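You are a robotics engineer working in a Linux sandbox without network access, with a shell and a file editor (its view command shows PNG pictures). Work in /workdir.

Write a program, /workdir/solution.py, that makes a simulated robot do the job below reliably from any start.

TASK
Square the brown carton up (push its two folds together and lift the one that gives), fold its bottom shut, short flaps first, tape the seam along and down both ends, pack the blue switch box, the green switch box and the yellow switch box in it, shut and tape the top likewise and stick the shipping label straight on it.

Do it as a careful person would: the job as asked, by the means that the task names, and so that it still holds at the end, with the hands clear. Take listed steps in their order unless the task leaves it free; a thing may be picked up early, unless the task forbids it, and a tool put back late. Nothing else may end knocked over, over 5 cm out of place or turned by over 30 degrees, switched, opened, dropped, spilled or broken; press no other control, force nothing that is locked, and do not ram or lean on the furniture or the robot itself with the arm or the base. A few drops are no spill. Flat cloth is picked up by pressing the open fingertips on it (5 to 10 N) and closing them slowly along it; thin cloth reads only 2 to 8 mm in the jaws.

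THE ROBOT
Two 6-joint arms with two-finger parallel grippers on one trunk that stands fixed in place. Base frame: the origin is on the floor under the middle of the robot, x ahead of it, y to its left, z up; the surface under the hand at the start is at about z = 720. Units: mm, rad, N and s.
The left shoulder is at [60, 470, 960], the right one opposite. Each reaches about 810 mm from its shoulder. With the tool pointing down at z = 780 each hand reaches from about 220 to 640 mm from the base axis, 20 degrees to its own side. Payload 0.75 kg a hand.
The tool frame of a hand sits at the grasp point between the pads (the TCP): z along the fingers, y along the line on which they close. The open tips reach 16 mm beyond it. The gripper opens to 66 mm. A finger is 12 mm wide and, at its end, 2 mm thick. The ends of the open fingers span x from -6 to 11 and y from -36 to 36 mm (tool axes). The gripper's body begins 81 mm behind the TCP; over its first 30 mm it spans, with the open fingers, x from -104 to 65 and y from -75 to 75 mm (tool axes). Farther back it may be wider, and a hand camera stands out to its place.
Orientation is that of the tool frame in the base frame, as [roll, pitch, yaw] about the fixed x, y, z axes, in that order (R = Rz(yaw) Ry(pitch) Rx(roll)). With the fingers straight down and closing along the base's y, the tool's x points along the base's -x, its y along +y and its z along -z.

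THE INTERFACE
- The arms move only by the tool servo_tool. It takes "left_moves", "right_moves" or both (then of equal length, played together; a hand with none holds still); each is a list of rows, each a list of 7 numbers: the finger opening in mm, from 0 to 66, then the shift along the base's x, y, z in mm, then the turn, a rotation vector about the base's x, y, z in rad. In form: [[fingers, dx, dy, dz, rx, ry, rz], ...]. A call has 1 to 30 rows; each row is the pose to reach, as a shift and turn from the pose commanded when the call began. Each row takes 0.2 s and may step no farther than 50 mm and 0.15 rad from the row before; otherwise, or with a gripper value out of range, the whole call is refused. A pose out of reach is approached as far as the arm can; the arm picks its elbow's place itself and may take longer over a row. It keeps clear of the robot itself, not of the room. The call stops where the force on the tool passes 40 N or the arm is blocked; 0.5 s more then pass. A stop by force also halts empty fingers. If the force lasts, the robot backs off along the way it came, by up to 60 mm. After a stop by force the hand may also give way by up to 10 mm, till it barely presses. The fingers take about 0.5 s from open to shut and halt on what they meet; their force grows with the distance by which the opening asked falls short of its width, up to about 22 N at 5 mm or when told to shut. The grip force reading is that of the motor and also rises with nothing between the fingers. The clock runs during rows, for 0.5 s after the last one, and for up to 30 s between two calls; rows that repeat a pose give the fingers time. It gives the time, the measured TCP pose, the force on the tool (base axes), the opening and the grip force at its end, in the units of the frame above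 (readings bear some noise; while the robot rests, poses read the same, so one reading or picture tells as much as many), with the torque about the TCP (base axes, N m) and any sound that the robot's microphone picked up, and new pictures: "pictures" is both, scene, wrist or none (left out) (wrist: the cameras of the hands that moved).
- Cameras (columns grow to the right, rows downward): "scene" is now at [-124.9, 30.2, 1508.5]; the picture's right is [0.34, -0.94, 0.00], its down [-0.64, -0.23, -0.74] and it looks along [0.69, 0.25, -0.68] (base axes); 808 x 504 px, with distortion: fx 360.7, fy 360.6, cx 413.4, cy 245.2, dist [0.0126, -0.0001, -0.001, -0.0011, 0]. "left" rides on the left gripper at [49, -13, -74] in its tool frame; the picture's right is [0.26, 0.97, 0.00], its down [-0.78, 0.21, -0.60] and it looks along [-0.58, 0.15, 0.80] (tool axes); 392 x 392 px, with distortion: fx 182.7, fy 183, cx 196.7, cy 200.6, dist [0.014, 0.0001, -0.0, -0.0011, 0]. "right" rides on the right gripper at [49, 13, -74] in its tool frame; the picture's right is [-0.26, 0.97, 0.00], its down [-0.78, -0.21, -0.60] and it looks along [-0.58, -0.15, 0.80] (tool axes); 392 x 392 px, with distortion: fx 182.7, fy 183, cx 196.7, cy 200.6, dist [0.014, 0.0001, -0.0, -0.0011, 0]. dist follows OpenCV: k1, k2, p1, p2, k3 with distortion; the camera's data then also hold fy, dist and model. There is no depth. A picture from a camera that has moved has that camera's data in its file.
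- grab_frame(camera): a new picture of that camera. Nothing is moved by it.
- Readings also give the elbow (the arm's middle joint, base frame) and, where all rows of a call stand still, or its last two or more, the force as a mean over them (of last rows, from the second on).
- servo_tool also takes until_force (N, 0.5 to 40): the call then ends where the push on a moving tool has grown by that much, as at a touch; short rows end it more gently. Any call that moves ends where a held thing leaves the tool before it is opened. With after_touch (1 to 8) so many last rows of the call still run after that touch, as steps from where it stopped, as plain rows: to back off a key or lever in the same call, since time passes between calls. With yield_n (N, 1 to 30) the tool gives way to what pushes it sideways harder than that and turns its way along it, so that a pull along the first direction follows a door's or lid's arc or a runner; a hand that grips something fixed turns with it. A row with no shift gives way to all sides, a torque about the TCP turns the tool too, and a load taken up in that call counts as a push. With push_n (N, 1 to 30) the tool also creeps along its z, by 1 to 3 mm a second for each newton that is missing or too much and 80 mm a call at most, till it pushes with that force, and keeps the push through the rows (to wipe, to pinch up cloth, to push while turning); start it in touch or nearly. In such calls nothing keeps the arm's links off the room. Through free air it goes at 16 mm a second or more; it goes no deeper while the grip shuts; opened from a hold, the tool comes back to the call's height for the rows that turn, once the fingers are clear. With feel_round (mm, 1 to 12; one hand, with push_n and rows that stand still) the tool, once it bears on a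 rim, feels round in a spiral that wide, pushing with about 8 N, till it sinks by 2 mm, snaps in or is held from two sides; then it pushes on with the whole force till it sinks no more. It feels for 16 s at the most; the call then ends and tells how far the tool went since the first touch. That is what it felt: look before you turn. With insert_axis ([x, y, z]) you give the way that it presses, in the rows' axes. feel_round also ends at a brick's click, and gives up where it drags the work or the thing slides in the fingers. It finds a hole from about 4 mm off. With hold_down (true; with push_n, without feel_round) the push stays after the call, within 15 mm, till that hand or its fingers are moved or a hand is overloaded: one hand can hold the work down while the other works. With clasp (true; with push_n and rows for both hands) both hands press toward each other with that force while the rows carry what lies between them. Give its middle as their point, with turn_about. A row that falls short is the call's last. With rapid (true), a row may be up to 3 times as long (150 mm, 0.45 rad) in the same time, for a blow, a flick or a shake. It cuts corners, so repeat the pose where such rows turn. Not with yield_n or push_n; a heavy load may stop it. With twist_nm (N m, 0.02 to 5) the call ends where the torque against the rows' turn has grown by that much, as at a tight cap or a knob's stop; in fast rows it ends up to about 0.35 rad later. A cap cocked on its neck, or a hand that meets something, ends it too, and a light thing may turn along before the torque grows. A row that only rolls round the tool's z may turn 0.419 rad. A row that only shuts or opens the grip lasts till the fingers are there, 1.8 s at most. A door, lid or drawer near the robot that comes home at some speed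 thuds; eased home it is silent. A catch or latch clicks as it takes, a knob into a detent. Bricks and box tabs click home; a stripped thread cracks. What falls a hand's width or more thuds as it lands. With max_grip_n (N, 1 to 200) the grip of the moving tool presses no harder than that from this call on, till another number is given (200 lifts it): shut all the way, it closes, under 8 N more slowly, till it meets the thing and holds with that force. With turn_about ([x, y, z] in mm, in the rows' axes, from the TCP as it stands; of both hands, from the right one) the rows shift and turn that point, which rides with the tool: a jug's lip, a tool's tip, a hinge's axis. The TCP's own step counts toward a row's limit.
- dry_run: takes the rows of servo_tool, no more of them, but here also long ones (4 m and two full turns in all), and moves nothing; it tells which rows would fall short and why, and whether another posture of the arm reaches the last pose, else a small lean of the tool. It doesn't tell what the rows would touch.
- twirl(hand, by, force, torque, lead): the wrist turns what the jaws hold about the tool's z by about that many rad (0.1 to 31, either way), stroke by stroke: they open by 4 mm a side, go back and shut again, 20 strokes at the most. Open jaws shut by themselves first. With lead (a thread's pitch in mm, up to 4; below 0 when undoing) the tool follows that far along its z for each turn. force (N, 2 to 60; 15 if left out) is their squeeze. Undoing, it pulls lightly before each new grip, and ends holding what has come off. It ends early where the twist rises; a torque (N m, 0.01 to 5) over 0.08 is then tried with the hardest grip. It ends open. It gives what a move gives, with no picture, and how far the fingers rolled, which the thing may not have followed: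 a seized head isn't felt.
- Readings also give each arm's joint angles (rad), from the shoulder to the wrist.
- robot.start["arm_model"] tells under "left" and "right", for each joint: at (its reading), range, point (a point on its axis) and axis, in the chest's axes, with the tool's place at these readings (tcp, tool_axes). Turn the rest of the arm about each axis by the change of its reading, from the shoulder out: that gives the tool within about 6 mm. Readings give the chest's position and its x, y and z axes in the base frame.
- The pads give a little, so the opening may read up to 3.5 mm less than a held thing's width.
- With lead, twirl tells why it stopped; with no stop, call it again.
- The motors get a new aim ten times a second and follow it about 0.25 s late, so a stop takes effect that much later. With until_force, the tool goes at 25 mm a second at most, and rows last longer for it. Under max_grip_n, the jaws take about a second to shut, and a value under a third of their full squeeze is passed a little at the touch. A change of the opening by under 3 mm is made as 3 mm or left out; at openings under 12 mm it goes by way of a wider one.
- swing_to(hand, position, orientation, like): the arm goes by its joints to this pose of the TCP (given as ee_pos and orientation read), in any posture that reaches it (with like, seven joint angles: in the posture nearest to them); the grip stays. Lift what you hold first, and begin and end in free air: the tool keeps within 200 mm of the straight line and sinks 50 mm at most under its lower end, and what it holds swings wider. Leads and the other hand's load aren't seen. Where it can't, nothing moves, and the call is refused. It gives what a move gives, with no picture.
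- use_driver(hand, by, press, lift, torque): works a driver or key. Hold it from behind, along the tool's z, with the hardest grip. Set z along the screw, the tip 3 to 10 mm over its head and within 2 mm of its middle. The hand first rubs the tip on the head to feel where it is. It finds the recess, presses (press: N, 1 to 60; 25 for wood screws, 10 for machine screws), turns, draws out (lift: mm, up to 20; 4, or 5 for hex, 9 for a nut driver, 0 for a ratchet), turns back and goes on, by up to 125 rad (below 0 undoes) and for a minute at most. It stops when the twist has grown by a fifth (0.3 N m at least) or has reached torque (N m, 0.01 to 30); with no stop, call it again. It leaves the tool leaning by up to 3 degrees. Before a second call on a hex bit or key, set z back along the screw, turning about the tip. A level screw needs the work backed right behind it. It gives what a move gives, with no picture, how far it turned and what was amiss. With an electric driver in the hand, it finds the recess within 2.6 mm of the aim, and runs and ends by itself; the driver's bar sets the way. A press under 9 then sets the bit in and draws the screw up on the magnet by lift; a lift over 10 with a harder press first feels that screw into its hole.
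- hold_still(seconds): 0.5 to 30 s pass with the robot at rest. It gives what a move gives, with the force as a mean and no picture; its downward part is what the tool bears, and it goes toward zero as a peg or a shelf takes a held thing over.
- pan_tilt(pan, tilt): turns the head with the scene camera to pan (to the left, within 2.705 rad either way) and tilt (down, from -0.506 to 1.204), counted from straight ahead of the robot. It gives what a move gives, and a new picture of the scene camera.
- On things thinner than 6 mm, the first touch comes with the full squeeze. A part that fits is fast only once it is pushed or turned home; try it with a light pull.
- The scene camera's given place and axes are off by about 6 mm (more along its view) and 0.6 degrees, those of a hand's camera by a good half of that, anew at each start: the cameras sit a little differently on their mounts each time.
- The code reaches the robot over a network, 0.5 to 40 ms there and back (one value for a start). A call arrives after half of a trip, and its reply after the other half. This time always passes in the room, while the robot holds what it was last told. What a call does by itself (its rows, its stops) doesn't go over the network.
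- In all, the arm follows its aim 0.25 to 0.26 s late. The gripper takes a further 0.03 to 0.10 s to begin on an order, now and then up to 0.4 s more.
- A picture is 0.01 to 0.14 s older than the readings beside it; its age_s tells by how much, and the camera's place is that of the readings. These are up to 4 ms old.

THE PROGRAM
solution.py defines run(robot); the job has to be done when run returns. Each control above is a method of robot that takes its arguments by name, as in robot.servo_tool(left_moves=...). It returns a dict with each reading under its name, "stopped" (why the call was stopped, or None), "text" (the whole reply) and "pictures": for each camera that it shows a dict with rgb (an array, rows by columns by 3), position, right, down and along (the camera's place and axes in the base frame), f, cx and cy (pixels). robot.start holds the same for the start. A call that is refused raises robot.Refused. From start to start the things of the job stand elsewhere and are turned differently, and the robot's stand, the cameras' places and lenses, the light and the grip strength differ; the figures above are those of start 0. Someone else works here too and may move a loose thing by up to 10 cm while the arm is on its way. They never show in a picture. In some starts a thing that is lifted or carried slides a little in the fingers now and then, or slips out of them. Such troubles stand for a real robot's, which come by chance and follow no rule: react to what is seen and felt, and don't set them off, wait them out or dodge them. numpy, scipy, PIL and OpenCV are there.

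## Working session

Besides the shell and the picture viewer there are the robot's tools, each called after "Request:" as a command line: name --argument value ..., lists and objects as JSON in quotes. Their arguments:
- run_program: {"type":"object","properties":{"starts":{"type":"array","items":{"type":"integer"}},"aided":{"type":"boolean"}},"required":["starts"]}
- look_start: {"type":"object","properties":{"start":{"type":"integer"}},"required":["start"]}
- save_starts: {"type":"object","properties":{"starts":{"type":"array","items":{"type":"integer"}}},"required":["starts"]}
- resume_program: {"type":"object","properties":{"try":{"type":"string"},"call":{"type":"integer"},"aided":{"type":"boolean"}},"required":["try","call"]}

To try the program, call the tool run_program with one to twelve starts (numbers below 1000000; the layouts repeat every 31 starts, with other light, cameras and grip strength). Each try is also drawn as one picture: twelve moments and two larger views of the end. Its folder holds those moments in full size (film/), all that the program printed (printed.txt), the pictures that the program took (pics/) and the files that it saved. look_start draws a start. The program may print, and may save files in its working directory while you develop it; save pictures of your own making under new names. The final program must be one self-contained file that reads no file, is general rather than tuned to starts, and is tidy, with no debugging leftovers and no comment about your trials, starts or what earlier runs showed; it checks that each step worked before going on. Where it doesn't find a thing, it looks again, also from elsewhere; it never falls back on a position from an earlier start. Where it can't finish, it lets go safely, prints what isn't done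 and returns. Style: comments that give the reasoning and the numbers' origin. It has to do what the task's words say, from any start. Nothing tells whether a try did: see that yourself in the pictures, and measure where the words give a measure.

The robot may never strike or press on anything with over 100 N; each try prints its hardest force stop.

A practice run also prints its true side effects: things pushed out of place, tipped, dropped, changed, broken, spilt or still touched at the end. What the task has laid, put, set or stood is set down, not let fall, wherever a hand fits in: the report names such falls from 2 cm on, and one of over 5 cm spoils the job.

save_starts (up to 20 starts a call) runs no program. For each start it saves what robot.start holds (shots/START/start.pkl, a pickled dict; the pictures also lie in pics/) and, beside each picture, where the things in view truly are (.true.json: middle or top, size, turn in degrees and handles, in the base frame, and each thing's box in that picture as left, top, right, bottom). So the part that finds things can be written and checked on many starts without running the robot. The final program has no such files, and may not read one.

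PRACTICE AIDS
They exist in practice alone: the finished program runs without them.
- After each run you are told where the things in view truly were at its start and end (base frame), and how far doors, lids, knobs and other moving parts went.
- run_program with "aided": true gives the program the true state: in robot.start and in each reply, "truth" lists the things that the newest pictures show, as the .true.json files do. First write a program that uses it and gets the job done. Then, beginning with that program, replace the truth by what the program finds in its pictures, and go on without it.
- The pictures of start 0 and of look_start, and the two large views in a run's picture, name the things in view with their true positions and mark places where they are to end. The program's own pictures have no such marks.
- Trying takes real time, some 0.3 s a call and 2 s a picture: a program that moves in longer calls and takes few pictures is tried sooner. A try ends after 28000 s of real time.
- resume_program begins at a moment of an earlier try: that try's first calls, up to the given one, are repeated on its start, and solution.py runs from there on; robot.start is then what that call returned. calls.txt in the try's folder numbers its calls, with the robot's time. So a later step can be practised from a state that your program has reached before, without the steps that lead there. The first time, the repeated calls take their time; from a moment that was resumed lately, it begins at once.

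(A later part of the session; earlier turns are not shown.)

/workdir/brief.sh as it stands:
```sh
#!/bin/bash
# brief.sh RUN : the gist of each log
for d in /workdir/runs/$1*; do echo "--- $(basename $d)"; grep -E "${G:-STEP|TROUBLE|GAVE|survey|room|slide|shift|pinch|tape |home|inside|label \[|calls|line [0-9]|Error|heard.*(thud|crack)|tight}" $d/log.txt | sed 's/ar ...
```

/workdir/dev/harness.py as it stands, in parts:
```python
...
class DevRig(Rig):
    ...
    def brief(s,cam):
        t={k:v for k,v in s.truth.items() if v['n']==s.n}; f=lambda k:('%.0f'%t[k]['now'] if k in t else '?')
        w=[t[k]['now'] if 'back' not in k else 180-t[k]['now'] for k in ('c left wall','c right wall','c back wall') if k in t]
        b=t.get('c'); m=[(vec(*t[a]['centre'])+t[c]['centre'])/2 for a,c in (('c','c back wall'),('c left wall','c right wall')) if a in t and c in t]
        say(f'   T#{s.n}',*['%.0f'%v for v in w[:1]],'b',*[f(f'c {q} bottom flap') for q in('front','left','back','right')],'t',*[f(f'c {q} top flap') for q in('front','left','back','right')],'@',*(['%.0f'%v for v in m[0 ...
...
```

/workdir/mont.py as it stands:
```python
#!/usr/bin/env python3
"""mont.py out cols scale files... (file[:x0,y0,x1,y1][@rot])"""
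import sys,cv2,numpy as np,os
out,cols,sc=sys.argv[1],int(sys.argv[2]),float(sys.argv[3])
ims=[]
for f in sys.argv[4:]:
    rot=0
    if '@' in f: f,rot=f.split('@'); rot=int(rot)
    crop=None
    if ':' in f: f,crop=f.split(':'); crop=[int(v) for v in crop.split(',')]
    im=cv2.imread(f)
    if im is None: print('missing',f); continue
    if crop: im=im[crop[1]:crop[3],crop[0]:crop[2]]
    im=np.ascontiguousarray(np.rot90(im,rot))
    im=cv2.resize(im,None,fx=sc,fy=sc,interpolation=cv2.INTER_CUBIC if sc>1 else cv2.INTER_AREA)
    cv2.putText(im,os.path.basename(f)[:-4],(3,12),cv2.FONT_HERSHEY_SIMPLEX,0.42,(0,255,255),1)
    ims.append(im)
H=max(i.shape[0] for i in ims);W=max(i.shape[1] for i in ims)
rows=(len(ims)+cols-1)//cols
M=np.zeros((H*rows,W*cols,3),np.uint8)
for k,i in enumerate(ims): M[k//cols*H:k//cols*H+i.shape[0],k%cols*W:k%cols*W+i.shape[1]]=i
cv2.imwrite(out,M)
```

Request:
run_program --starts '[31,34,43,48]' --aided true

```text
start 31: the program ran to its end; ended at 511 s after 278 calls; force stops 0; side effects: none; picture: runs/091_start31/film.png
truly, at the start (base frame, mm): brown carton middle [428.0, -100.0, 722.0], turned -90.0 degrees; blue switch box middle [423.0, 65.0, 743.0], turned 2.0 degrees; brown carton inside top [383.0, -100.0, 803.0], turned -90.0 degrees; green switch box middle [389.0, 148.0, 743.0], turned -177.0 degrees; yellow switch box middle [426.0, 221.0, 743.0], turned -176.0 degrees; shipping label middle [583.0, 150.0, 795.0], turned -90.0 degrees; brown carton left bottom flap middle [341.0, -70.0, 728.0], turned to 0.0 degrees (shut 90.0, open 0.0); brown carton front bottom flap middle [337.0, -100.0, 722.0], turned to 0.0 degrees (shut 90.0, open 0.0); brown carton left wall middle [428.0,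 -70.0, 728.0], turned to 2.0 degrees (shut 90.0, open 0.0); brown carton back bottom flap middle [337.0, -260.0, 731.0], turned to 0.0 degrees (shut 90.0, open 0.0); brown carton back wall middle [428.0, -260.0, 731.0], turned to 178.0 degrees (shut 90.0, open 0.0); brown carton left top flap middle [515.0, -70.0, 728.0], turned to 0.0 degrees (shut 90.0, open 0.0); brown carton front top flap middle [519.0, -100.0, 722.0], turned to 0.0 degrees (shut 90.0, open 0.0); label feeder middle [609.0, 150.0, 757.0], turned -90.0 degrees; brown carton back top flap middle [519.0, -260.0, 731.0], turned to 0.0 degrees (shut 90.0, open 0.0)
truly, at the end (base frame, mm): brown carton middle [263.0, -271.0, 851.0], turned -85.0 degrees; blue switch box middle [423.0, 65.0, 743.0], turned 2.0 degrees; brown carton inside top [344.0, -264.0, 896.0], turned -85.0 degrees; green switch box middle [389.0, 148.0, 743.0], turned -177.0 degrees; yellow switch box middle [426.0, 221.0, 743.0], turned -176.0 degrees; shipping label middle [583.0, 150.0, 795.0], turned -90.0 degrees; brown carton right bottom flap middle [350.0, -337.0, 918.0], turned to 61.2 degrees (shut 90.0, open 0.0); brown carton right wall middle [355.0, -372.0, 851.0], turned to 92.2 degrees (shut 90.0, open 0.0); brown carton front bottom flap middle [262.0, -272.0, 943.0], turned to -1.2 degrees (shut 90.0, open 0.0); brown carton back bottom flap middle [429.0, -249.0, 943.0], turned to -5.0 degrees (shut 90.0, open 0.0); brown carton right top flap middle [355.0, -372.0, 764.0], turned to -0.0 degrees (shut 90.0, open 0.0); red tape gun middle [473.0, -487.0, 749.0], turned 6.0 degrees; brown carton back wall middle [425.0, -250.0, 851.0], turned to 87.8 degrees (shut 90.0, open 0.0); brown carton left bottom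 flap middle [338.0, -186.0, 915.0], turned to 66.1 degrees (shut 90.0, open 0.0); brown carton front top flap middle [264.0, -271.0, 760.0], turned to 1.0 degrees (shut 90.0, open 0.0)
truly, parts that move: brown carton left bottom flap turns from 90 (shut) to 0 (open) degrees: 0 at the start, 0 to 110.4 on the way, 66.1 at the end; brown carton front bottom flap turns from 90 (shut) to 0 (open) degrees: 0 at the start, -1.8 to 1.4 on the way, -1.2 at the end; brown carton left wall turns from 90 (shut) to 0 (open) degrees: 2 at the start, 2 to 135 on the way, 92.2 at the end; brown carton back bottom flap turns from 90 (shut) to 0 (open) degrees: 0 at the start, -23.8 to 0.5 on the way, -5 at the end; brown carton back wall turns from 90 (shut) to 0 (open) degrees: 178 at the start, 45 to 178 on the way, 87.8 at the end; brown carton left top flap turns from 90 (shut) to 0 (open) degrees: 0 at the start, 0 to 0 on the way, 0 at the end; brown carton front top flap turns from 90 (shut) to 0 (open) degrees: 0 at the start, -0.3 to 9.2 on the way, 1 at the end; brown carton back top flap turns from 90 (shut) to 0 (open) degrees: 0 at the start, -4.7 to 4.4 on the way, -1.7 at the end
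Stopped, because it did not work.  Not done: taping the bottom, turning the carton over, packing the boxes, folding the top shut, taping the top, sticking the label on.

start 34: the program ran to its end; ended at 1040 s after 542 calls; force stops 0; side effects: none; picture: runs/091_start34/film.png
truly, at the start (base frame, mm): brown carton middle [378.0, -200.0, 722.0], turned -90.0 degrees; blue switch box middle [373.0, -35.0, 743.0], turned 2.0 degrees; brown carton inside top [333.0, -200.0, 803.0], turned -90.0 degrees; green switch box middle [379.0, 51.0, 743.0], turned -1.0 degrees; yellow switch box middle [345.0, 143.0, 743.0], turned 27.0 degrees; shipping label middle [533.0, 50.0, 795.0], turned -90.0 degrees; brown carton left wall middle [378.0, -170.0, 728.0], turned to 2.0 degrees (shut 90.0, open 0.0); brown carton left bottom flap middle [291.0, -170.0, 728.0], turned to 0.0 degrees (shut 90.0, open 0.0); label feeder middle [559.0, 50.0, 757.0], turned -90.0 degrees; brown carton front bottom flap middle [287.0, -200.0, 722.0], turned to 0.0 degrees (shut 90.0, open 0.0); brown carton left top flap middle [465.0, -170.0, 728.0], turned to 0.0 degrees (shut 90.0, open 0.0); brown carton front top flap middle [469.0, -200.0, 722.0], turned to 0.0 degrees (shut 90.0, open 0.0); brown carton back wall middle [378.0, -360.0, 731.0], turned to 178.0 degrees (shut 90.0, open 0.0); brown carton back bottom flap middle [287.0, -360.0, 731.0], turned to 0.0 degrees (shut 90.0, open 0.0); brown carton back top flap middle [469.0, -360.0, 731.0], turned to 0.0 degrees (shut 90.0, open 0.0)
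truly, at the end (base frame, mm): brown carton middle [479.0, -161.0, 772.0], turned -67.0 degrees; shipping label middle [380.0, -205.0, 825.0], turned -158.0 degrees; red tape gun middle [414.0, -582.0, 749.0], turned 17.0 degrees; brown carton right top flap middle [431.0, -256.0, 819.0], turned to 90.0 degrees (shut 90.0, open 0.0); brown carton right wall middle [446.0, -294.0, 772.0], turned to 91.3 degrees (shut 90.0, open 0.0); brown carton back top flap middle [364.0, -205.0, 823.0], turned to 90.3 degrees (shut 90.0, open 0.0)
truly, parts that move: brown carton left wall turns from 90 (shut) to 0 (open) degrees: 2 at the start, 2 to 135 on the way, 91.3 at the end; brown carton left bottom flap turns from 90 (shut) to 0 (open) degrees: 0 at the start, 0 to 103 on the way, 89.7 at the end; brown carton front bottom flap turns from 90 (shut) to 0 (open) degrees: 0 at the start, -1.2 to 90.3 on the way, 90 at the end; brown carton left top flap turns from 90 (shut) to 0 (open) degrees: 0 at the start, 0 to 101.9 on the way, 90 at the end; brown carton front top flap turns from 90 (shut) to 0 (open) degrees: 0 at the start, -11.6 to 90.3 on the way, 90.2 at the end; brown carton back wall turns from 90 (shut) to 0 (open) degrees: 178 at the start, 45 to 178 on the way, 88.7 at the end; brown carton back bottom flap turns from 90 (shut) to 0 (open) degrees: 0 at the start, -15.1 to 90.3 on the way, 90 at the end; brown carton back top flap turns from 90 (shut) to 0 (open) degrees: 0 at the start, 0 to 90.3 on the way, 90.3 at the end

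start 43: the program ran to its end; ended at 1034 s after 551 calls; force stops 0; side effects: none; picture: runs/091_start43/film.png
truly, at the start (base frame, mm): brown carton middle [409.0, -220.0, 722.0], turned 7.0 degrees; blue switch box middle [366.0, -22.0, 743.0], turned 16.0 degrees; brown carton inside top [414.0, -264.0, 803.0], turned 7.0 degrees; green switch box middle [403.0, 72.0, 743.0], turned 4.0 degrees; yellow switch box middle [325.0, 186.0, 743.0], turned -175.0 degrees; shipping label middle [553.0, 87.0, 795.0], turned -88.0 degrees; label feeder middle [579.0, 88.0, 757.0], turned -88.0 degrees; brown carton left wall middle [379.0, -224.0, 728.0], turned to 2.0 degrees (shut 90.0, open 0.0); brown carton left top flap middle [368.0, -137.0, 728.0], turned to 0.0 degrees (shut 90.0, open 0.0); brown carton left bottom flap middle [390.0, -310.0, 728.0], turned to 0.0 degrees (shut 90.0, open 0.0); brown carton front top flap middle [398.0, -129.0, 722.0], turned to 0.0 degrees (shut 90.0, open 0.0); brown carton front bottom flap middle [420.0, -311.0, 722.0], turned to 0.0 degrees (shut 90.0, open 0.0); brown carton back wall middle [568.0, -201.0, 731.0], turned to 178.0 degrees (shut 90.0, open 0.0); brown carton back top flap middle [557.0, -110.0, 731.0], turned to 0.0 degrees (shut 90.0, open 0.0); brown carton back bottom flap middle [579.0, -291.0, 731.0], turned to 0.0 degrees (shut 90.0, open 0.0); red tape gun middle [427.0, -507.0, 749.0], turned 0.0 degrees
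truly, at the end (base frame, mm): brown carton middle [481.0, -167.0, 772.0], turned -68.0 degrees; shipping label middle [375.0, -209.0, 825.0], turned -158.0 degrees; red tape gun middle [424.0, -507.0, 749.0], turned 3.0 degrees; brown carton right top flap middle [433.0, -261.0, 819.0], turned to 90.0 degrees (shut 90.0, open 0.0); brown carton right wall middle [447.0, -299.0, 772.0], turned to 91.4 degrees (shut 90.0, open 0.0); brown carton back top flap middle [366.0, -209.0, 823.0], turned to 90.3 degrees (shut 90.0, open 0.0)
truly, parts that move: brown carton left wall turns from 90 (shut) to 0 (open) degrees: 2 at the start, 2 to 135 on the way, 91.4 at the end; brown carton left top flap turns from 90 (shut) to 0 (open) degrees: 0 at the start, 0 to 102.7 on the way, 90 at the end; brown carton left bottom flap turns from 90 (shut) to 0 (open) degrees: 0 at the start, 0 to 101.9 on the way, 89.7 at the end; brown carton front top flap turns from 90 (shut) to 0 (open) degrees: 0 at the start, -20.5 to 90.3 on the way, 90.2 at the end; brown carton front bottom flap turns from 90 (shut) to 0 (open) degrees: 0 at the start, -2.2 to 90.3 on the way, 90 at the end; brown carton back wall turns from 90 (shut) to 0 (open) degrees: 178 at the start, 45 to 178 on the way, 88.6 at the end; brown carton back top flap turns from 90 (shut) to 0 (open) degrees: 0 at the start, 0 to 90.3 on the way, 90.3 at the end; brown carton back bottom flap turns from 90 (shut) to 0 (open) degrees: 0 at the start, -22 to 90.3 on the way, 90 at the end

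start 48: the program ran to its end; ended at 943 s after 513 calls; force stops 1, the hardest at 53 N; side effects: inner yellow was dropped, not set down; yellow switch box was let fall 16 cm into its place; picture: runs/091_start48/film.png
truly, at the start (base frame, mm): brown carton middle [378.0, -150.0, 722.0], turned -90.0 degrees; blue switch box middle [373.0, 15.0, 743.0], turned 2.0 degrees; brown carton inside top [333.0, -150.0, 803.0], turned -90.0 degrees; green switch box middle [517.0, 201.0, 743.0], turned -1.0 degrees; yellow switch box middle [350.0, 122.0, 743.0], turned -140.0 degrees; shipping label middle [533.0, 100.0, 795.0], turned -90.0 degrees; brown carton left wall middle [378.0, -120.0, 728.0], turned to 2.0 degrees (shut 90.0, open 0.0); brown carton back wall middle [378.0, -310.0, 731.0], turned to 178.0 degrees (shut 90.0, open 0.0); brown carton left bottom flap middle [291.0, -120.0, 728.0], turned to 0.0 degrees (shut 90.0, open 0.0); brown carton front bottom flap middle [287.0, -150.0, 722.0], turned to 0.0 degrees (shut 90.0, open 0.0); brown carton left top flap middle [465.0, -120.0, 728.0], turned to 0.0 degrees (shut 90.0, open 0.0); brown carton front top flap middle [469.0, -150.0, 722.0], turned to 0.0 degrees (shut 90.0, open 0.0); brown carton back bottom flap middle [287.0, -310.0, 731.0], turned to 0.0 degrees (shut 90.0, open 0.0); brown carton back top flap middle [469.0, -310.0, 731.0], turned to 0.0 degrees (shut 90.0, open 0.0); label feeder middle [559.0, 100.0, 757.0], turned -90.0 degrees; red tape gun middle [412.0, -538.0, 749.0], turned 6.0 degrees
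truly, at the end (base frame, mm): brown carton middle [488.0, -159.0, 772.0], turned -65.0 degrees; green switch box middle [457.0, -263.0, 751.0], turned 21.0 degrees; shipping label middle [533.0, 100.0, 795.0], turned -90.0 degrees; red tape gun middle [411.0, -538.0, 749.0], turned 9.0 degrees; brown carton back top flap middle [360.0, -216.0, 857.0], turned to 35.1 degrees (shut 90.0, open 0.0); brown carton right top flap middle [444.0, -257.0, 823.0], turned to 85.9 degrees (shut 90.0, open 0.0); brown carton right wall middle [460.0, -295.0, 773.0], turned to 90.4 degrees (shut 90.0, open 0.0)
truly, parts that move: brown carton left wall turns from 90 (shut) to 0 (open) degrees: 2 at the start, 2 to 135 on the way, 90.4 at the end; brown carton back wall turns from 90 (shut) to 0 (open) degrees: 178 at the start, 45 to 178 on the way, 89.6 at the end; brown carton left bottom flap turns from 90 (shut) to 0 (open) degrees: 0 at the start, 0 to 104.5 on the way, 89.7 at the end; brown carton front bottom flap turns from 90 (shut) to 0 (open) degrees: 0 at the start, 0 to 90.3 on the way, 89.9 at the end; brown carton left top flap turns from 90 (shut) to 0 (open) degrees: 0 at the start, 0 to 103.8 on the way, 86.3 at the end; brown carton front top flap turns from 90 (shut) to 0 (open) degrees: 0 at the start, -21.7 to 60.4 on the way, 31.4 at the end; brown carton back bottom flap turns from 90 (shut) to 0 (open) degrees: 0 at the start, -23 to 90.3 on the way, 89.6 at the end; brown carton back top flap turns from 90 (shut) to 0 (open) degrees: 0 at the start, 0 to 64.9 on the way, 35.1 at the end
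The tape was heard to go on, but is not seen all along the seam.
Stopped, because the carton is not to be seen as it should be.  Not done: folding the top shut, taping the top, sticking the label on.
```

```bash
cd /workdir; C=3500 ./brief.sh 091
```

```text
--- 091_start31
S0@ 0| survey 0.59 [-1.9 -0.5 0.3 3.8 -1.3 1.5] [-1.3 0.1 -0.5 3.9 -1.6 -1. ]|S1@ 44| room 2.9 [ 436.6 -177.9 -89.9] [([ 348., -220., -90.])]| slide 4 of 4 (([440., -12., 746.]), 80) (([ 442., -311., 751.]), 80)|#47 slide.begin L 439 -15 799 e -1 -2 -0 a1 F -1 1 0 w0 | |#49 slide.begin R 442 -312 803 e -0 -1 -2 a0 F 1 -0 1 w0 | |#51 oom_made.slide L 438 -13 742 e -2 -1 1 a0 F 0 -1 2 w0 | R 441 -313 744 e -1 -2 -2 a1 F -0 0 1 w0 | |#52 oom_made.slide L 437 -10 729 e -3 3 -1 a1 F -6 9 17 w0 | R 439 -313 734 e -3 -3 -0 a1 F -6 -4 20 w0 | |#53 oom_made.slide L 422 -19 730 e 11 7 2 a1 F 7 -4 5 w0 | R 415 -324 735 e 2 1 1 a0 F 5 2 5 w0 | |#54 oom_made.slide L 391 -34 730 e 10 7 1 a1 F 6 -4 6 w0 | R 385 -339 735 e 2 0 1 a0 F 5 2 6 w0 | |#55 oom_made.slide L 362 -49 730 e 11 6 2 a1 F 4 -0 4 w0 | R 355 -354 734 e 2 -2 0 a0 F 6 1 6 w0 | |#56 oom_made.slide L 361 -50 730 e 10 5 2 a1 F 4 -4 5 w0 | R 356 -354 734 e 2 -1 0 a1 F 4 1 4 w0 | |#57 oom_made.slide L 350 -55 789 e -1 0 0 a1 F 0 -2 -2 w0 | R 354 -353 793 e 1 -1 -1 a0 F -0 -0 -2 w0 | | room 2.8 [ 364.7 -215.9 -89.5] [([ 348., -220., -90.])]| slide 2 of 2 (([366., -51., 746.]), 80) (([ 371., -349., 751.]), 80)|#64 oom_made.slide L 367 -50 742 e 1 1 1 a0 F 0 -1 1 w0 | R 370 -349 746 e -2 -1 -1 a0 F 1 1 1 w0 | |#65 oom_made.slide L 365 -48 729 e -1 3 -0 a1 F -5 10 17 w0 | R 367 -350 734 e -4 -2 -0 a1 F -7 -4 20 w0 | |#66 oom_made.slide L 358 -50 730 e 7 5 1 a1 F 4 -3 4 w0 | R 354 -353 735 e 1 -1 1 a0 F 4 2 4 w0 | |#67 oom_made.slide L 357 -51 730 e 6 5 1 a0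 F 1 -0 2 w0 | R 354 -353 735 e 0 -1 1 a1 F 2 -1 4 w0 | |#68 oom_made.slide L 353 -57 791 e 2 -2 2 a1 F 2 -3 -2 w0 | R 354 -351 793 e 0 1 -1 a0 F 1 0 -1 w0 | | room 1.1 [ 354.9 -219. -89.9] []|S2@ 98| pinch 3.6| pinch 2.4|S3@ 110|S4@ 142|#158 _pass.run_tape R 556 -495 886 e 1 -0 -0 a1 F 2 -0 -8 w22 | |#171 _pass.run_tape L 382 -150 902 e -5 -2 -6 a3 F 0 -0 18 w66 | R 420 -194 1219 e -2 -0 4 a1 F -0 2 -6 w22 | | tight 175 y_gun.straighten_gun r furn -9 arms 294 things 99|#179 _pass.run_tape R 556 -495 889 e 0 -2 3 a1 F 5 0 -8 w22 | |#192 _pass.run_tape L 382 -150 902 e -5 -2 -7 a2 F -1 0 18 w66 | R 419 -195 1219 e -1 -1 1 a1 F 0 2 -6 w22 | | tight 196 y_gun.straighten_gun r furn -9 arms 294 things 99|#200 _pass.run_tape R 557 -498 887 e 1 -3 1 a1 F 4 -1 -8 w22 | |#213 _pass.run_tape L 381 -150 903 e -5 -2 -6 a3 F 1 -1 18 w66 | R 420 -194 1222 e -1 -1 4 a1 F 1 1 -5 w22 | | tight 217 y_gun.straighten_gun r furn -9 arms 294 things 99|#221 _pass.run_tape R 557 -493 887 e 1 1 1 a1 F 4 -0 -8 w22 | |#234 _pass.run_tape L 381 -151 903 e -6 -3 -6 a3 F 1 -1 18 w66 | R 419 -196 1214 e -3 -1 1 a0 F 0 0 -5 w22 | | tight 238 y_gun.straighten_gun r furn -9 arms 294 things 99|#242 _pass.run_tape R 555 -498 890 e 0 -2 3 a1 F 4 -1 -8 w22 | |#255 _pass.run_tape L 381 -151 902 e -6 -3 -7 a2 F -0 0 18 w66 | R 417 -194 1220 e -2 1 1 a1 F 0 0 -5 w22 | |GAVE UP it did not work| tight 271 ave_off.put_gun_back r furn -12 arms 307 things 99| red tape gun 278 [473.0, -487.0, 749.0] 6.0 0|calls 278 sim 511 real 870 cpu 61|

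--- 091_start34
S0@ 0| survey 0.48 [-0.3 0.1 0.1 -0.7 -0.6 0.9] [ 0.7 -0.1 0.4 -1.1 -2.7 1.6]|S1@ 44| room 5.3 [ 383.1 -276.9 -89.7] [([ 360., -244., -85.])]| shift blue [376.5 -34. 2.3] ('right', ([ 620. , -300. , 76.9]))| tight 55 rry_box.set_box_down r furn -15 arms 780 things 99| room 2.2 [ 383.1 -276.8 -89.7] [([ 360., -244., -85.])]| slide 2 of 2 (([ 383., -108., 747.]), 65) (([ 389., -411., 751.]), 80)|#61 slide.begin L 382 -114 803 e -2 -2 2 a1 F -3 4 1 w0 | |#63 slide.begin R 388 -411 803 e -2 -1 -1 a0 F 0 1 2 w0 | |#65 oom_made.slide L 382 -113 745 e -3 -1 2 a0 F -1 3 1 w0 | R 390 -411 747 e 0 -0 0 a0 F 1 0 2 w0 | |#66 oom_made.slide L 381 -111 733 e -4 0 2 a1 F -6 11 16 w0 | R 386 -411 732 e -3 -1 -2 a1 F -3 -1 13 w0 | |#67 oom_made.slide L 343 -82 732 e -4 -2 -0 a0 F 3 -6 5 w0 | R 382 -383 733 e 5 -7 1 a1 F 4 -4 13 w0 | |#68 oom_made.slide L 344 -81 733 e -4 -2 1 a0 F 2 -2 3 w0 | R 382 -383 733 e 5 -6 1 a1 F 4 -2 11 w0 | |#69 oom_made.slide L 346 -80 793 e -1 -1 0 a0 F 1 -1 -2 w0 | R 378 -378 792 e 0 -1 -0 a0 F -0 -0 -2 w0 | | room 2.2 [ 366.5 -250.6 -84.4] [([ 360., -244., -85.])]| slide 2 of 2 (([351., -84., 746.]), 72) (([ 385., -384., 751.]), 80)|#76 oom_made.slide L 349 -89 743 e -4 -2 1 a0 F 0 -1 2 w0 | R 385 -384 746 e -0 -1 -0 a0 F 1 -0 2 w0 | |#77 oom_made.slide L 349 -88 732 e -4 -2 2 a0 F -6 12 17 w0 | R 382 -385 732 e -3 -1 -2 a1 F -3 -1 11 w0 | |#78 oom_made.slide L 345 -80 731 e -3 -1 -1 a0 F 4 -7 4 w0 | R 380 -382 733 e 3 -5 1 a1 F 5 -3 8 w0 | |#79 oom_made.slide L 345 -80 732 e -3 -1 0 a0 F 2 -3 2 w0 | R 380 -381 733 e 3 -4 1 a1 F 4 -2 4 w0 | |#80 oom_made.slide L 346 -81 792 e -2 -1 0 a0 F 0 -2 -1 w0 | R 379 -377 794 e 2 -0 2 a0 F 0 -0 -2 w0 | | room 2.2 [ 364.8 -248.9 -84.5] [([ 372., -244., -80.])]| slide 2 of 2 (([350., -82., 746.]), 72) (([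 383., -382., 751.]), 80)|#87 oom_made.slide L 346 -84 741 e -5 1 -2 a1 F -2 3 2 w0 | R 382 -382 745 e -1 -0 -1 a0 F -0 -1 1 w0 | |#88 oom_made.slide L 347 -85 732 e -4 -0 1 a1 F -6 9 17 w0 | R 378 -383 732 e -5 -2 -2 a1 F -6 -3 18 w0 | |#89 oom_made.slide L 333 -86 732 e -12 -4 0 a1 F 0 -6 5 w0 | R 399 -378 732 e -2 -3 0 a1 F -7 -4 13 w0 | |#90 oom_made.slide L 333 -86 732 e -12 -4 0 a1 F -3 -1 5 w0 | R 400 -378 732 e -1 -3 0 a1 F -6 -3 15 w0 | |#91 oom_made.slide L 344 -81 794 e -1 0 2 a0 F 1 -2 -2 w0 | R 402 -375 792 e 0 0 0 a0 F 1 -0 -2 w0 | | room 2.1 [ 371.3 -247.9 -78. ] [([ 372., -244., -80.])]| slide 2 of 2 (([337., -84., 746.]), 72) (([ 405., -378., 751.]), 80)|#98 oom_made.slide L 334 -85 741 e -4 1 -1 a0 F -1 2 0 w0 | R 405 -378 746 e 0 1 -1 a0 F 0 0 2 w0 | |#99 oom_made.slide L 334 -86 731 e -4 1 1 a1 F -7 16 18 w0 | R 401 -380 732 e -4 -1 -2 a1 F -3 -2 16 w0 | |#100 oom_made.slide L 335 -85 734 e -10 -4 3 a1 F -1 -5 6 w0 | R 401 -380 731 e -0 -4 -1 a1 F 0 -4 17 w0 | |#101 oom_made.slide L 336 -85 734 e -9 -3 3 a1 F -2 0 6 w0 | R 400 -379 731 e -1 -4 -1 a1 F 0 -3 14 w0 | |#102 oom_made.slide L 346 -83 792 e 1 -1 1 a0 F 0 -1 -2 w0 | R 403 -376 792 e 2 -1 -0 a0 F -1 0 -3 w0 | | room 0.4 [ 372.3 -248.3 -78.7] []|S2@ 132| pinch 6.2| pinch 2.8|S3@ 144|S4@ 176| tight 188 y_gun.straighten_gun r furn -9 arms 296 things 99|#192 _pass.run_tape R 540 -493 885 e 0 -1 1 a1 F 2 -2 -8 w22 | |#206 _pass.run_tape L 433 -102 914 e 0 2 -1 a0 F 0 -0 2 w0 | |#207 _pass.run_tape L 433 -104 911 e 1 0 1 a1 F -2 1 20 w0 | | tight 208 run_tape.roll l furn 166 arms -14 things 96| tight 209 run_tape.roll l furn 166 arms -41 things 96| tight 210 run_tape.roll l furn 166 arms -68 things 96| tight 211 

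--- 091_start43
S0@ 0| survey 0.59 [ 1. -0.1 0.2 -4.4 -0.2 2.1] [ 0.5 -0.2 0.1 0.9 -2.7 1.9]|S1@ 44| room 7.8 [ 492. -203.1 7.5] [([ 384., -160., -85.])]| shift blue [369.7 -18.5 15.1] ('right', ([ 320. , -440. , -23.4]))| tight 55 rry_box.set_box_down r furn -15 arms 821 things 99| room 4.8 [ 492. -203.2 7.5] [([ 384., -160., -85.])]| shift green [404.7 76.7 4.4] ('right', ([ 620. , -440. , 3.1]))| tight 69 rry_box.set_box_down r furn -17 arms 852 things 99| tight 70 rry_box.set_box_down r furn -25 arms 863 things 99| room 1.8 [ 492. -203.2 7.5] [([ 384., -160., -85.])]| slide 10 of 10 (([ 309., -117., 747.]), 65) (([ 581., -189., 751.]), 80)|#76 slide.begin L 309 -122 804 e -3 -0 3 a1 F -1 1 2 w0 | |#78 slide.begin R 581 -187 806 e -0 2 1 a0 F -3 -1 1 w0 | |#80 oom_made.slide L 308 -119 741 e -3 2 -2 a1 F -2 4 1 w0 | R 579 -188 745 e -2 1 -1 a0 F -1 -1 2 w0 | |#81 oom_made.slide L 309 -121 730 e -2 -0 -1 a1 F -3 7 13 w0 | R 578 -188 734 e -3 1 -1 a1 F -8 -4 17 w0 | |#82 oom_made.slide L 316 -86 730 e -2 -1 1 a0 F 1 -7 4 w0 | R 569 -198 734 e -1 2 0 a0 F 5 4 5 w0 | |#83 oom_made.slide L 328 -56 731 e -2 -3 2 a0 F 0 -6 5 w0 | R 555 -208 735 e -1 2 1 a0 F 6 4 4 w0 | |#84 oom_made.slide L 347 -25 731 e 1 -0 1 a0 F 2 -6 3 w0 | R 539 -218 735 e -1 2 1 a0 F 6 4 5 w0 | |#85 oom_made.slide L 367 -4 732 e 1 -1 2 a0 F 2 -6 3 w0 | R 519 -227 734 e -1 1 0 a0 F 5 3 4 w0 | |#86 oom_made.slide L 389 15 731 e -0 1 1 a0 F 1 -4 2 w0 | R 497 -234 734 e -2 2 0 a0 F 6 4 3 w0 | |#87 oom_made.slide L 407 18 730 e -6 -5 0 a1 F -6 4 12 w0 | R 476 -243 734 e 1 -2 1 a1 F 6 2 2 w0 | |#88 oom_made.slide L 433 22 731 e -5 -5 1 a1 F -7 3 12 w0 | R 451 -246 734 e 1 -3 0 a0 F 6 1 3 w0 | |#89 oom_made.slide L 456 20 731 e -5 -4 1 a1 F -6 4 13 w0 | R 425 -247 734 e 2 -4 0 a0 F 6 1 5 w0 | |#90 oom_made.slide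 L 480 12 730 e -2 -3 0 a0 F -7 6 13 w0 | R 402 -246 734 e 5 -4 1 a1 F 6 1 7 w0 | |#91 oom_made.slide L 481 12 731 e -2 -3 2 a0 F -5 4 13 w0 | R 401 -246 734 e 4 -5 0 a0 F 4 1 4 w0 | |#92 oom_made.slide L 483 14 789 e 1 -1 -1 a0 F 0 0 -2 w0 | R 396 -241 794 e -0 1 0 a0 F -0 1 -2 w0 | | room 0.1 [ 391.9 -175. -78.8] []| room 0.1 [ 395. -169.7 -79. ] []| room 0.1 [ 396.5 -165.1 -79.3] []|S2@ 159| pinch 3.6| pinch 2.4|S3@ 171|S4@ 203|#219 _pass.run_tape R 540 -495 885 e -2 2 1 a1 F 2 -1 -8 w22 | |#233 _pass.run_tape L 437 -105 914 e 1 2 -1 a0 F 0 -1 1 w0 | |#234 _pass.run_tape L 436 -107 910 e 1 0 0 a1 F 2 -2 20 w0 | | tight 235 run_tape.roll l furn 166 arms -11 things 104| tight 236 run_tape.roll l furn 166 arms -37 things 104| tight 237 run_tape.roll l furn 166 arms -69 things 104| tight 238 run_tape.roll l furn 166 arms -62 things 104| tight 239 run_tape.roll l furn 166 arms -35 things 104| tight 241 run_tape.roll l furn 166 arms -32 things 104| tight 243 run_tape.roll l furn 166 arms -44 things 104| tight 245 run_tape.roll l furn 166 arms -45 things 104| tight 247 one_pass.run_tape l furn 166 arms -62 things 104|#247 _pass.run_tape L 436 -108 910 e 1 -0 0 a1 F 2 -2 22 w0 | R 316 67 1128 e 1 -1 4 a1 F 0 2 -6 w22 | | tight 248 run_tape.back_off l furn 186 arms -53 things 123| tight 250 park.travel l furn 190 arms -49 things 153| tight 257 eturned.put_gun_back r furn -13 arms 881 things 99| gun home [-3. -0.] 1.1246925372897636| tape scene [53 49 45 46 46 47 45 44 42 44 47]| tape left [66 67 70 69]| tape right [85 75 77 76]|S5@ 271| tight 280 lay_down.go l furn -5 arms 253 things 119| tight 281 lay_down.go l furn -4 arms 225 things 121| pinch 4.0| pinch 2.6|S6@ 305| tight 322 carry_box

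--- 091_start48
S0@ 0| survey 0.53 [ 1.3 0.5 -0.6 -3.4 2. 0.3] [ 0.4 -0.2 0.1 -1.3 1.8 -1.6]|S1@ 44| room 4.2 [ 372.1 -230.3 -90. ] [([ 384., -196., -90.])]| shift blue [366.6 15.5 1.8] ('right', ([ 620. , -300. , 76.9]))| tight 55 rry_box.set_box_down r furn -15 arms 780 things 99| room 1.2 [ 372. -230.2 -90. ] [([ 384., -196., -90.])]| slide 2 of 2 (([314., -65., 746.]), 80) (([ 377., -313., 751.]), 80)|#61 slide.begin L 313 -67 799 e -1 -2 -0 a0 F 0 0 0 w0 | |#63 slide.begin R 375 -314 802 e -3 -1 -2 a0 F 1 0 0 w0 | |#65 oom_made.slide L 311 -65 740 e -3 1 -1 a0 F -0 -0 1 w0 | R 376 -312 747 e -1 0 1 a0 F -0 0 1 w0 | |#66 oom_made.slide L 310 -63 729 e -4 2 -0 a1 F -5 9 18 w0 | R 373 -314 734 e -4 -1 -1 a1 F -7 -4 20 w0 | |#67 oom_made.slide L 324 -34 730 e -3 -3 1 a1 F 2 -8 4 w0 | R 391 -283 735 e 2 -5 1 a1 F -6 -8 16 w0 | |#68 oom_made.slide L 323 -33 729 e -3 -2 -0 a0 F 1 -4 3 w0 | R 391 -284 734 e 2 -5 0 a1 F -4 -5 18 w0 | |#69 oom_made.slide L 328 -32 789 e 1 -1 0 a0 F 0 1 -3 w0 | R 391 -278 794 e 2 -0 0 a0 F -0 -0 -2 w0 | | room 0.2 [ 389.1 -200.2 -89. ] []|S2@ 99| pinch 3.6| pinch 2.6|S3@ 111|S4@ 143|#158 _pass.run_tape R 549 -495 886 e -0 1 1 a1 F 2 -1 -7 w22 | |#172 _pass.run_tape L 436 -108 915 e 2 2 -0 a0 F 1 -0 1 w0 | |#173 _pass.run_tape L 435 -110 910 e 0 -0 1 a1 F 2 -2 20 w0 | | tight 174 run_tape.roll l furn 166 arms -13 things 100| tight 175 run_tape.roll l furn 166 arms -37 things 100| tight 176 run_tape.roll l furn 166 arms -70 things 100| tight 177 run_tape.roll l furn 166 arms -62 things 100| tight 178 run_tape.roll l furn 166 arms -36 things 100| tight 180 run_tape.roll l furn 166 arms -36 things 100| tight 182 run_tape.roll l furn 166 arms -47 things 100| tight 184 run_tape.roll l furn 166 arms -46 things 100| tight 186 one_pass.run_tape l furn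 166 arms -62 things 100|#186 _pass.run_tape L 436 -110 910 e 2 0 0 a1 F -0 1 21 w0 | R 310 62 1127 e -1 -1 4 a1 F -1 1 -7 w22 | | tight 187 run_tape.back_off l furn 186 arms -52 things 119| tight 189 park.travel l furn 193 arms -48 things 152| tight 196 eturned.put_gun_back r furn -13 arms 899 things 99| gun home [0.6 0.4] 0.7017318619007085| tape scene [ 17 8 -2 -7 -11 -14 -19 -22 -26 -28 -28]| tape left [56 52 50 47]| tape right [78 75 75 76]|#228 _pass.run_tape R 549 -495 885 e 0 0 1 a1 F 3 -2 -8 w22 | |#242 _pass.run_tape L 436 -107 915 e 1 3 0 a0 F 0 -0 1 w0 | |#243 _pass.run_tape L 435 -109 911 e 0 1 1 a1 F -3 2 20 w0 | | tight 244 run_tape.roll l furn 166 arms -13 things 100| tight 245 run_tape.roll l furn 166 arms -39 things 100| tight 246 run_tape.roll l furn 166 arms -70 things 100| tight 247 run_tape.roll l furn 166 arms -62 things 100| tight 248 run_tape.roll l furn 166 arms -37 things 100| tight 250 run_tape.roll l furn 166 arms -38 things 100| tight 252 run_tape.roll l furn 166 arms -48 things 100| tight 254 run_tape.roll l furn 166 arms -48 things 100| tight 256 one_pass.run_tape l furn 166 arms -63 things 100|#256 _pass.run_tape L 435 -111 910 e 1 -1 1 a1 F -3 3 20 w0 | R 311 61 1126 e -1 -0 4 a1 F -1 1 -5 w22 | | tight 257 run_tape.back_off l furn 186 arms -52 things 119| tight 258 park.travel l furn 233 arms -49 things 164| tight 266 eturned.put_gun_back r furn -14 arms 899 things 99| gun home [-2.2 1.7] 1.7702220853165516| tape scene [ 16 7 -1 -6 -12 -14 -18 -22 -24 -27 -27]| tape left [56 49 47 48]| tape right [74 72 75 74]|S5@ 280| tight 288 lay_down.go l furn -7 arms 253 things 83| tight 289 lay_down.go l furn -6 arms 225 things 85| tight 290 lay_down.go l furn -4 
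```

```bash
cd /workdir; cat > brief.sh <<'E'
#!/bin/bash
# brief.sh RUN : the gist of each log
for d in /workdir/runs/$1*; do echo "--- $(basename $d)"; grep -E "${G:-STEP|TROUBLE|GAVE|  room |  shift|tape [slr]|inside [a-z]|  label \[|calls|line [0-9]|Error|heard.*(thud|crack)|stopped|left the|blocked|force on}" $d/log.txt | sed 's/array//g;s/  */ /g;s/== STEP \([0-9]\).* call /S\1@/;s/^ room \([0-9.]*\).*\[\]$/ room ok/;s/^ room .*/ r/;s/\([0-9]\)\.[0-9]\b/\1/g' | cut -c1-${W:-90} | tr '\n' '|' | cut -c1-${C:-1500}; echo; done
E
cat > seg.sh <<'E'
#!/bin/bash
# seg.sh RUN FROM TO : the log between two calls
awk -v a=$2 -v b=$3 '{ if (match($0,/^ *(T#|#|!)[0-9]+/)) { s=substr($0,RSTART,RLENGTH); gsub(/[^0-9]/,"",s); n=s+0 } if (n>=a && n<=b) print }' /workdir/runs/$1*/log.txt | grep -Ev "${X:-tight|^ *!.*rip}" | sed "s/array//g;s/  */ /g;s/'rip',* */r/g" | cut -c1-${W:-150}
E
chmod +x seg.sh; ./seg.sh 091_start31 110 172; ./brief.sh 091_start48
```

```text
 T#110 86 b 0 ? -6 -0 t ? ? ? -0 @ ? y-69 t90 
 found inverted [ 410.4 -205.6 -68.7] corner 86 flaps [23. 0. -5. 1.] share 0.94
== STEP 3 folding the bottom shut call 110
 T#111 86 b 0 ? -6 -0 t ? ? ? -0 @ ? y-69 t90 
 T#112 86 b 0 ? -6 -0 t ? ? ? -0 @ ? y-69 t90 
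 found inverted [ 410.3 -205.6 -68.7] corner 86 flaps [23. 0. -5. 1.] share 0.95
#114 rt_flaps.begin L 358 -63 955 e -0 -1 -1 a0 F -2 2 1 w0 | 
#116 rt_flaps.begin R 471 -284 1026 e 1 0 0 a0 F -4 -2 -2 w66 | 
 T#117 86 b 0 0 -6 -0 t 0 0 1 ? @ 402 -208 851 y-69 t90 
#118 ld_short_flaps L 370 -99 954 e 0 2 -2 a0 F -1 3 1 w0 | R 465 -271 965 e -1 -0 -1 a0 F -4 -3 -1 w66 | 
#119 ld_short_flaps L 373 -113 953 e -1 0 -2 a0 F -3 7 3 w0 | R 462 -256 963 e 0 -1 -1 a1 F -3 -7 -1 w66 | 
#120 ld_short_flaps L 379 -124 952 e 2 1 1 a1 F -3 7 5 w0 | R 461 -244 958 e 4 -4 -1 a1 F -0 -4 1 w66 | 
#121 ld_short_flaps L 384 -141 941 e 1 -1 3 a0 F -1 4 8 w0 | R 453 -227 944 e 1 -1 -3 a0 F 1 -2 5 w66 | 
#122 ld_short_flaps L 388 -149 923 e 2 1 1 a0 F 1 2 7 w0 | R 449 -217 931 e 1 -3 -3 a0 F 1 -1 4 w66 | 
#123 ld_short_flaps L 387 -153 905 e -0 0 -4 a0 F -0 3 5 w0 | R 447 -211 915 e 1 -5 -2 a1 F 3 -1 4 w66 | 
#124 ld_short_flaps L 386 -153 896 e -1 1 -7 a1 F -1 3 5 w0 | R 447 -209 896 e 3 -7 -3 a1 F 1 -2 4 w66 | 
#125 ld_short_flaps R 444 -201 884 e 1 -6 -5 a1 F 2 -1 3 w66 | 
 T#126 90 b 0 104 -6 103 t 1 0 1 ? @ 405 -209 851 y-67 t90 
#127 old_long_flaps L 318 -172 948 e -9 -4 4 a1 F -4 9 4 w36 | 
#128 old_long_flaps L 325 -170 943 e -3 -2 -1 a0 F -1 3 1 w0 | 
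#129 old_long_flaps L 327 -169 942 e 2 0 -4 a0 F 2 -2 -1 w0 | 
#130 old_long_flaps L 336 -163 923 e -2 1 -14 a2 F -2 1 2 w0 | 
#131 old_long_flaps L 340 -159 909 e -7 -0 -15 a2 F -2 4 7 w0 | 
#132 old_long_flaps R 464 -175 972 e 0 -1 0 a1 F 6 4 1 w66 | 
#133 old_long_flaps L 349 -156 910 e 2 3 -15 a1 F -4 0 5 w0 | R 446 -189 969 e 2 -6 -2 a1 F 8 3 1 w66 | 
#134 old_long_flaps L 351 -155 910 e 4 4 -15 a1 F -4 2 6 w0 | R 428 -199 962 e 3 -7 -2 a1 F 9 3 2 w66 | 
#135 old_long_flaps L 351 -155 908 e 3 4 -16 a1 F -3 1 6 w0 | R 415 -205 950 e 4 -6 -2 a1 F 9 3 4 w66 | 
#136 old_long_flaps L 349 -156 908 e 1 3 -16 a1 F 0 0 2 w0 | R 411 -204 922 e 1 -6 -10 a1 F 3 -0 2 w66 | 
#137 old_long_flaps L 345 -159 916 e -2 0 -9 a1 F 0 1 0 w14 | 
#138 old_long_flaps L 330 -100 931 e -1 -1 1 a0 F 2 -4 -2 w14 | 
#139 old_long_flaps R 410 -202 894 e -0 -4 -10 a1 F 1 -1 8 w66 | 
#140 old_long_flaps L 394 -144 930 e 7 4 14 a2 F -6 15 9 w65 | 
#141 old_long_flaps L 391 -146 912 e 4 2 3 a2 F -4 10 22 w65 | 
#142 flaps.back_off R 412 -201 973 e 1 -3 -1 a0 F 2 -0 -4 w66 | 
== STEP 4 taping the bottom call 142
#145 take_gun.begin R 437 -505 855 e -1 0 -1 a1 F 0 -0 1 w50 | 
 T#146 87 b -2 80 -5 61 t ? 0 ? -0 @ 355 -260 852 y-80 t90 
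 T#147 87 b -2 80 -5 61 t ? 0 ? -0 @ 355 -260 852 y-80 t90 
 gun place [ 502.6 -472.1 6.2] [1.0, 1.0]
#148 epeat.take_gun R 433 -505 786 e -0 1 0 a0 F 1 -0 2 w50 | 
 T#149 87 b -2 80 -5 61 t ? 0 ? -0 @ 355 -260 852 y-80 t90 
 gun place [ 502.1 -472.1 6.4] [1.0, 1.0]
#150 epeat.take_gun R 431 -506 735 e -2 0 -1 a0 F -1 0 1 w50 | 
#151 epeat.take_gun R 432 -506 734 e -1 0 -2 a0 F -1 1 8 w22 | 
#152 e_gun.back_off R 434 -505 938 e 1 1 2 a0 F 1 -1 -6 w22 | 
 T#153 88 b -2 82 -5 61 t ? 0 0 ? @ 356 -260 852 y-80 t90 
 gun [ 3.9 -3.9 4.6 0.4] 56
 T#156 88 b -1 82 -5 61 t 1 0 0 ? @ 356 -260 852 y-80 t90 
 gun [ 6.8 -0.3 -4.5 2.9] 48
 T#157 88 b -1 82 -5 61 t 1 0 0 ? @ 356 -260 852 y-80 t90 
 refit [ 418.6 -204.8 -61.5] 0.07818930041152264
#158 _pass.run_tape R 556 -495 886 e 1 -0 -0 a1 F 2 -0 -8 w22 | 
#159 run_tape.roll L 392 -146 907 e 5 2 -2 a3 F -2 5 19 w66 | R 551 -479 886 e -1 8 -0 a1 F 2 -1 -8 w22 | 
 T#160 88 b -1 82 -5 61 t ? 0 0 ? @ 356 -260 852 y-80 t90 
 gun [ 7. -1.7 -4.1 3.2] 51
 (125.5, -42.0, 72) [117.5 -1.6 -43.2] [ 2. 1.4 -8.4] []
#161 run_tape.roll L 392 -146 907 e 5 2 -2 a3 F -4 6 20 w66 | R 550 -468 886 e -0 12 -1 a2 F 3 -0 -8 w22 | 
 T#162 88 b -1 82 -6 61 t ? 0 0 ? @ 356 -260 851 y-80 t90 
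 gun [ 7.6 -1.6 -4.2 3.2] 49
 (125.5, -42.0, 72) [105.9 -1.3 -44.1] [ 1.8 2.7 -7.5] []
#163 run_tape.roll L 392 -146 907 e 4 2 -2 a3 F -4 6 19 w66 | R 547 -465 903 e -1 12 -1 a2 F 4 -0 -7 w22 | 
 T#164 88 b -1 82 -6 61 t ? 0 0 ? @ 356 -260 851 y-80 t90 
 gun [ 7.2 -0.4 -3.1 2.8] 48
 (125.5, -25, 72) [102.5 3.6 -25.5] [ 1.6 3.2 -7.1] []
#165 run_tape.roll L 392 -146 906 e 5 1 -3 a3 F -3 6 18 w66 | R 547 -463 927 e -0 14 1 a2 F 5 -0 -8 w22 | 
 T#166 88 b -1 83 -6 61 t ? 0 0 ? @ 356 -260 851 y-80 t90 
 gun [ 7.6 -1. -3.2 2.7] 49
 (125.5, -2, 72) [100.2 -0.7 -0.8] [ 2. 4.1 -8.5] []
#167 run_tape.roll L 391 -146 906 e 4 1 -3 a3 F 0 2 19 w66 | R 532 -443 1027 e -2 4 0 a1 F 2 0 -7 w22 | 
 (125.5, 15.75, 45) [108.5 -2.7 16.6] [ 0.6 2.1 -7.2] []
#168 run_tape.roll L 391 -146 903 e 4 2 -6 a3 F -2 4 19 w66 | R 491 -356 1101 e 3 -16 2 a4 F 1 -5 -7 w22 | 
 (103.5, 16.75, 8) [117.2 -1.4 16.4] [ 5.4 -0.9 -7.2] []
#169 run_tape.roll L 391 -146 903 e 4 2 -6 a3 F -2 4 20 w66 | R 476 -316 1101 e 7 -20 -3 a5 F 6 -7 -1 w23 | 
 (98.5, 13.75, -5) [121.8 -2.8 10.2] [ 9. 2.9 -0.7] []
#170 run_tape.roll L 380 -151 902 e -7 -3 -6 a3 F 0 1 19 w66 | R 427 -200 1097 e 5 -6 -8 a2 F 1 -4 -1 w22 | 
 (0, 13.75, -9) [-3.8 -2.1 6. ] [ 4. -0.3 -1.1] []
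#171 _pass.run_tape L 382 -150 902 e -5 -2 -6 a3 F 0 -0 18 w66 | R 420 -194 1219 e -2 -0 4 a1 F -0 2 -6 w22 | 
 T#172 92 b -1 107 -5 61 t 4 0 -4 ? @ 340 -260 852 y-86 t90 
 gun [ 8.8 0.3 12.2 2. ] 42
--- 091_start48
S0@0|S1@44| r| shift blue [366 15 1] ('right', ([ 620. , -300. , 76]))| r| r|S2@99|S3@111|S4@143| tight 186 one_pass.run_tape l furn 166 arms -62 things 100| tape scene [ 17 8 -2 -7 -11 -14 -19 -22 -26 -28 -28]| tape left [56 52 50 47]| tape right [78 75 75 76]| tight 256 one_pass.run_tape l furn 166 arms -63 things 100| tape scene [ 16 7 -1 -6 -12 -14 -18 -22 -24 -27 -27]| tape left [56 49 47 48]| tape right [74 72 75 74]|S5@280|S6@312| inside blue [-22. 7. 26.]| inside blue [-68. 5. 34.]| shift green [510 202 -0] ('left', ([340. , 0. , 209]))| inside blue [-68. 5. 34.]| shift green [341 -2 29] ('right', ([340. , 20. , 0]))| inside blue [-68. 4. 34.]| inside blue [-66. 5. 34.]| inside green [21. 6. 27.]| inside blue [-83. 8. 27.]| inside green [82. 9. 29.]|#429 e_box.back_off R 362 132 769 e 0 0 0 a0 F 0 2 -1 w52 | stopped in row 5 (right hand):| TROUBLE a hand was stopped: stopped in row 5 (right hand): the arm was blocked; the comma|#430 epeat.withdraw R 349 115 750 e 0 0 0 a0 F -2 -4 -1 w52 | stopped in row 4 (right hand| inside blue [-83. 7. 26.]| inside green [84. 11. 29.]| inside blue [-85. 7. 26.]| inside green [82. 10. 29.]| inside yellow [ 69. -28. 59.]|S7@455|#484 old_long_flaps R 407 -183 851 e 0 0 0 a0 F -4 -2 9 w66 | stopped in row 5 (right hand| TROUBLE a hand was stopped: stopped in row 5 (right hand): the force on the tool passed i| TROUBLE the carton is not to be seen as it should be| TROUBLE the carton is not to be seen as it should be|GAVE UP the carton is
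```

```bash
cd /workdir; d=runs/091_start31; python3 mont.py v/a.png 4 1 $d/c{112,117,126,147}_scene.png:280,120,600,380; ls $d/film; for s in 34 43 48; do ./seg.sh 091_start$s 0 999 | grep -E 'long_fl|found inv|T#' | grep -B3 -A8 -m1 long_fl; done
```

```text
00_0s.png
01_33s.png
02_65s.png
03_86s.png
04_125s.png
05_182s.png
06_208s.png
07_255s.png
08_341s.png
09_411s.png
10_472s.png
11_511s.png
 found inverted [ 410.1 -200.8 -69.1] corner 88 flaps [-0. 0. 2. 1.] share 0.93
 T#151 89 b 0 0 -0 0 t 1 0 1 ? @ 405 -202 851 y-70 t90 
 T#160 92 b 0 102 -0 102 t 1 0 2 ? @ 408 -207 851 y-69 t90 
#161 old_long_flaps L 309 -168 947 e -2 -0 -1 a0 F -1 4 1 w36 | 
#162 old_long_flaps L 311 -168 947 e 1 -1 -1 a0 F -3 5 2 w2 | 
#163 old_long_flaps L 321 -164 946 e -4 -2 1 a2 F -1 0 6 w3 | 
#164 old_long_flaps L 335 -159 938 e -3 -2 0 a1 F -3 4 9 w3 | 
#165 old_long_flaps L 345 -155 925 e -2 -2 -0 a1 F -3 1 12 w2 | 
#166 old_long_flaps R 456 -177 973 e 2 0 1 a0 F 5 4 1 w66 | 
#167 old_long_flaps L 346 -155 924 e -2 -2 -1 a1 F -4 -1 10 w3 | R 438 -184 970 e 1 -0 0 a0 F 8 5 3 w66 | 
#168 old_long_flaps L 346 -155 923 e -1 -2 -2 a1 F -3 -1 11 w3 | R 423 -191 964 e 1 -1 1 a0 F 9 4 4 w66 | 
#169 old_long_flaps L 346 -155 923 e -1 -2 -2 a1 F -3 -2 11 w3 | R 409 -197 953 e 0 -1 2 a0 F 6 4 6 w66 | 
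 found inverted [ 410.4 -203. -69.5] corner 89 flaps [-2. 0. -4. 1.] share 0.92
 T#178 89 b 0 0 -5 -0 t 1 0 1 ? @ 406 -210 851 y-70 t90 
 T#187 92 b 0 102 -5 103 t 1 0 1 -0 @ 409 -213 851 y-69 t90 
#188 old_long_flaps L 307 -169 947 e -2 1 -1 a0 F -1 4 0 w36 | 
#189 old_long_flaps L 308 -170 947 e -0 1 -1 a0 F -2 6 2 w2 | 
#190 old_long_flaps L 322 -165 946 e -3 -1 1 a2 F -4 5 7 w2 | 
#191 old_long_flaps L 336 -160 939 e -1 -1 1 a1 F -3 5 9 w2 | 
#192 old_long_flaps L 347 -156 923 e -0 -1 -2 a1 F -6 11 13 w2 | 
#193 old_long_flaps R 462 -177 972 e 1 -1 1 a0 F 6 5 1 w66 | 
#194 old_long_flaps L 347 -157 923 e 0 -2 -2 a2 F -7 5 13 w2 | R 441 -188 971 e -0 -4 0 a1 F 9 4 2 w66 | 
#195 old_long_flaps L 348 -157 923 e 0 -2 -2 a2 F -5 4 12 w2 | R 425 -196 963 e 1 -5 -1 a0 F 7 4 2 w66 | 
#196 old_long_flaps L 347 -157 923 e 0 -2 -2 a2 F -5 5 12 w2 | R 410 -202 952 e 2 -5 -0 a1 F 6 2 4 w66 | 
 found inverted [ 407.6 -205.4 -69. ] corner 85 flaps [ 0. -2. -7. 0.] share 0.89
 T#118 86 b 0 0 -6 0 t 0 0 1 ? @ 412 -206 851 y-70 t90 
 T#127 90 b 0 103 -6 103 t 1 0 1 ? @ 419 -212 851 y-67 t90 
#128 old_long_flaps L 312 -176 946 e 0 1 -2 a0 F -2 4 1 w36 | 
#129 old_long_flaps L 309 -179 946 e -3 -1 -2 a0 F -3 6 2 w2 | 
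#130 old_long_flaps L 320 -174 944 e -6 -2 -2 a2 F -0 -3 6 w3 | 
#131 old_long_flaps L 333 -168 938 e -6 -2 0 a1 F -4 6 9 w2 | 
#132 old_long_flaps L 344 -164 923 e -4 -2 -2 a1 F -4 4 12 w2 | 
#133 old_long_flaps R 465 -177 972 e -0 2 1 a0 F 5 4 1 w66 | 
#134 old_long_flaps L 345 -164 923 e -3 -2 -2 a1 F -7 4 12 w2 | R 444 -187 970 e -1 1 -1 a0 F 9 4 2 w66 | 
#135 old_long_flaps L 344 -164 923 e -4 -2 -2 a1 F -7 4 11 w2 | R 426 -194 963 e -1 1 -1 a0 F 8 5 3 w66 | 
#136 old_long_flaps L 344 -165 923 e -4 -2 -2 a1 F -5 5 11 w2 | R 409 -201 950 e -1 1 -2 a0 F 5 4 4 w66 | 
```

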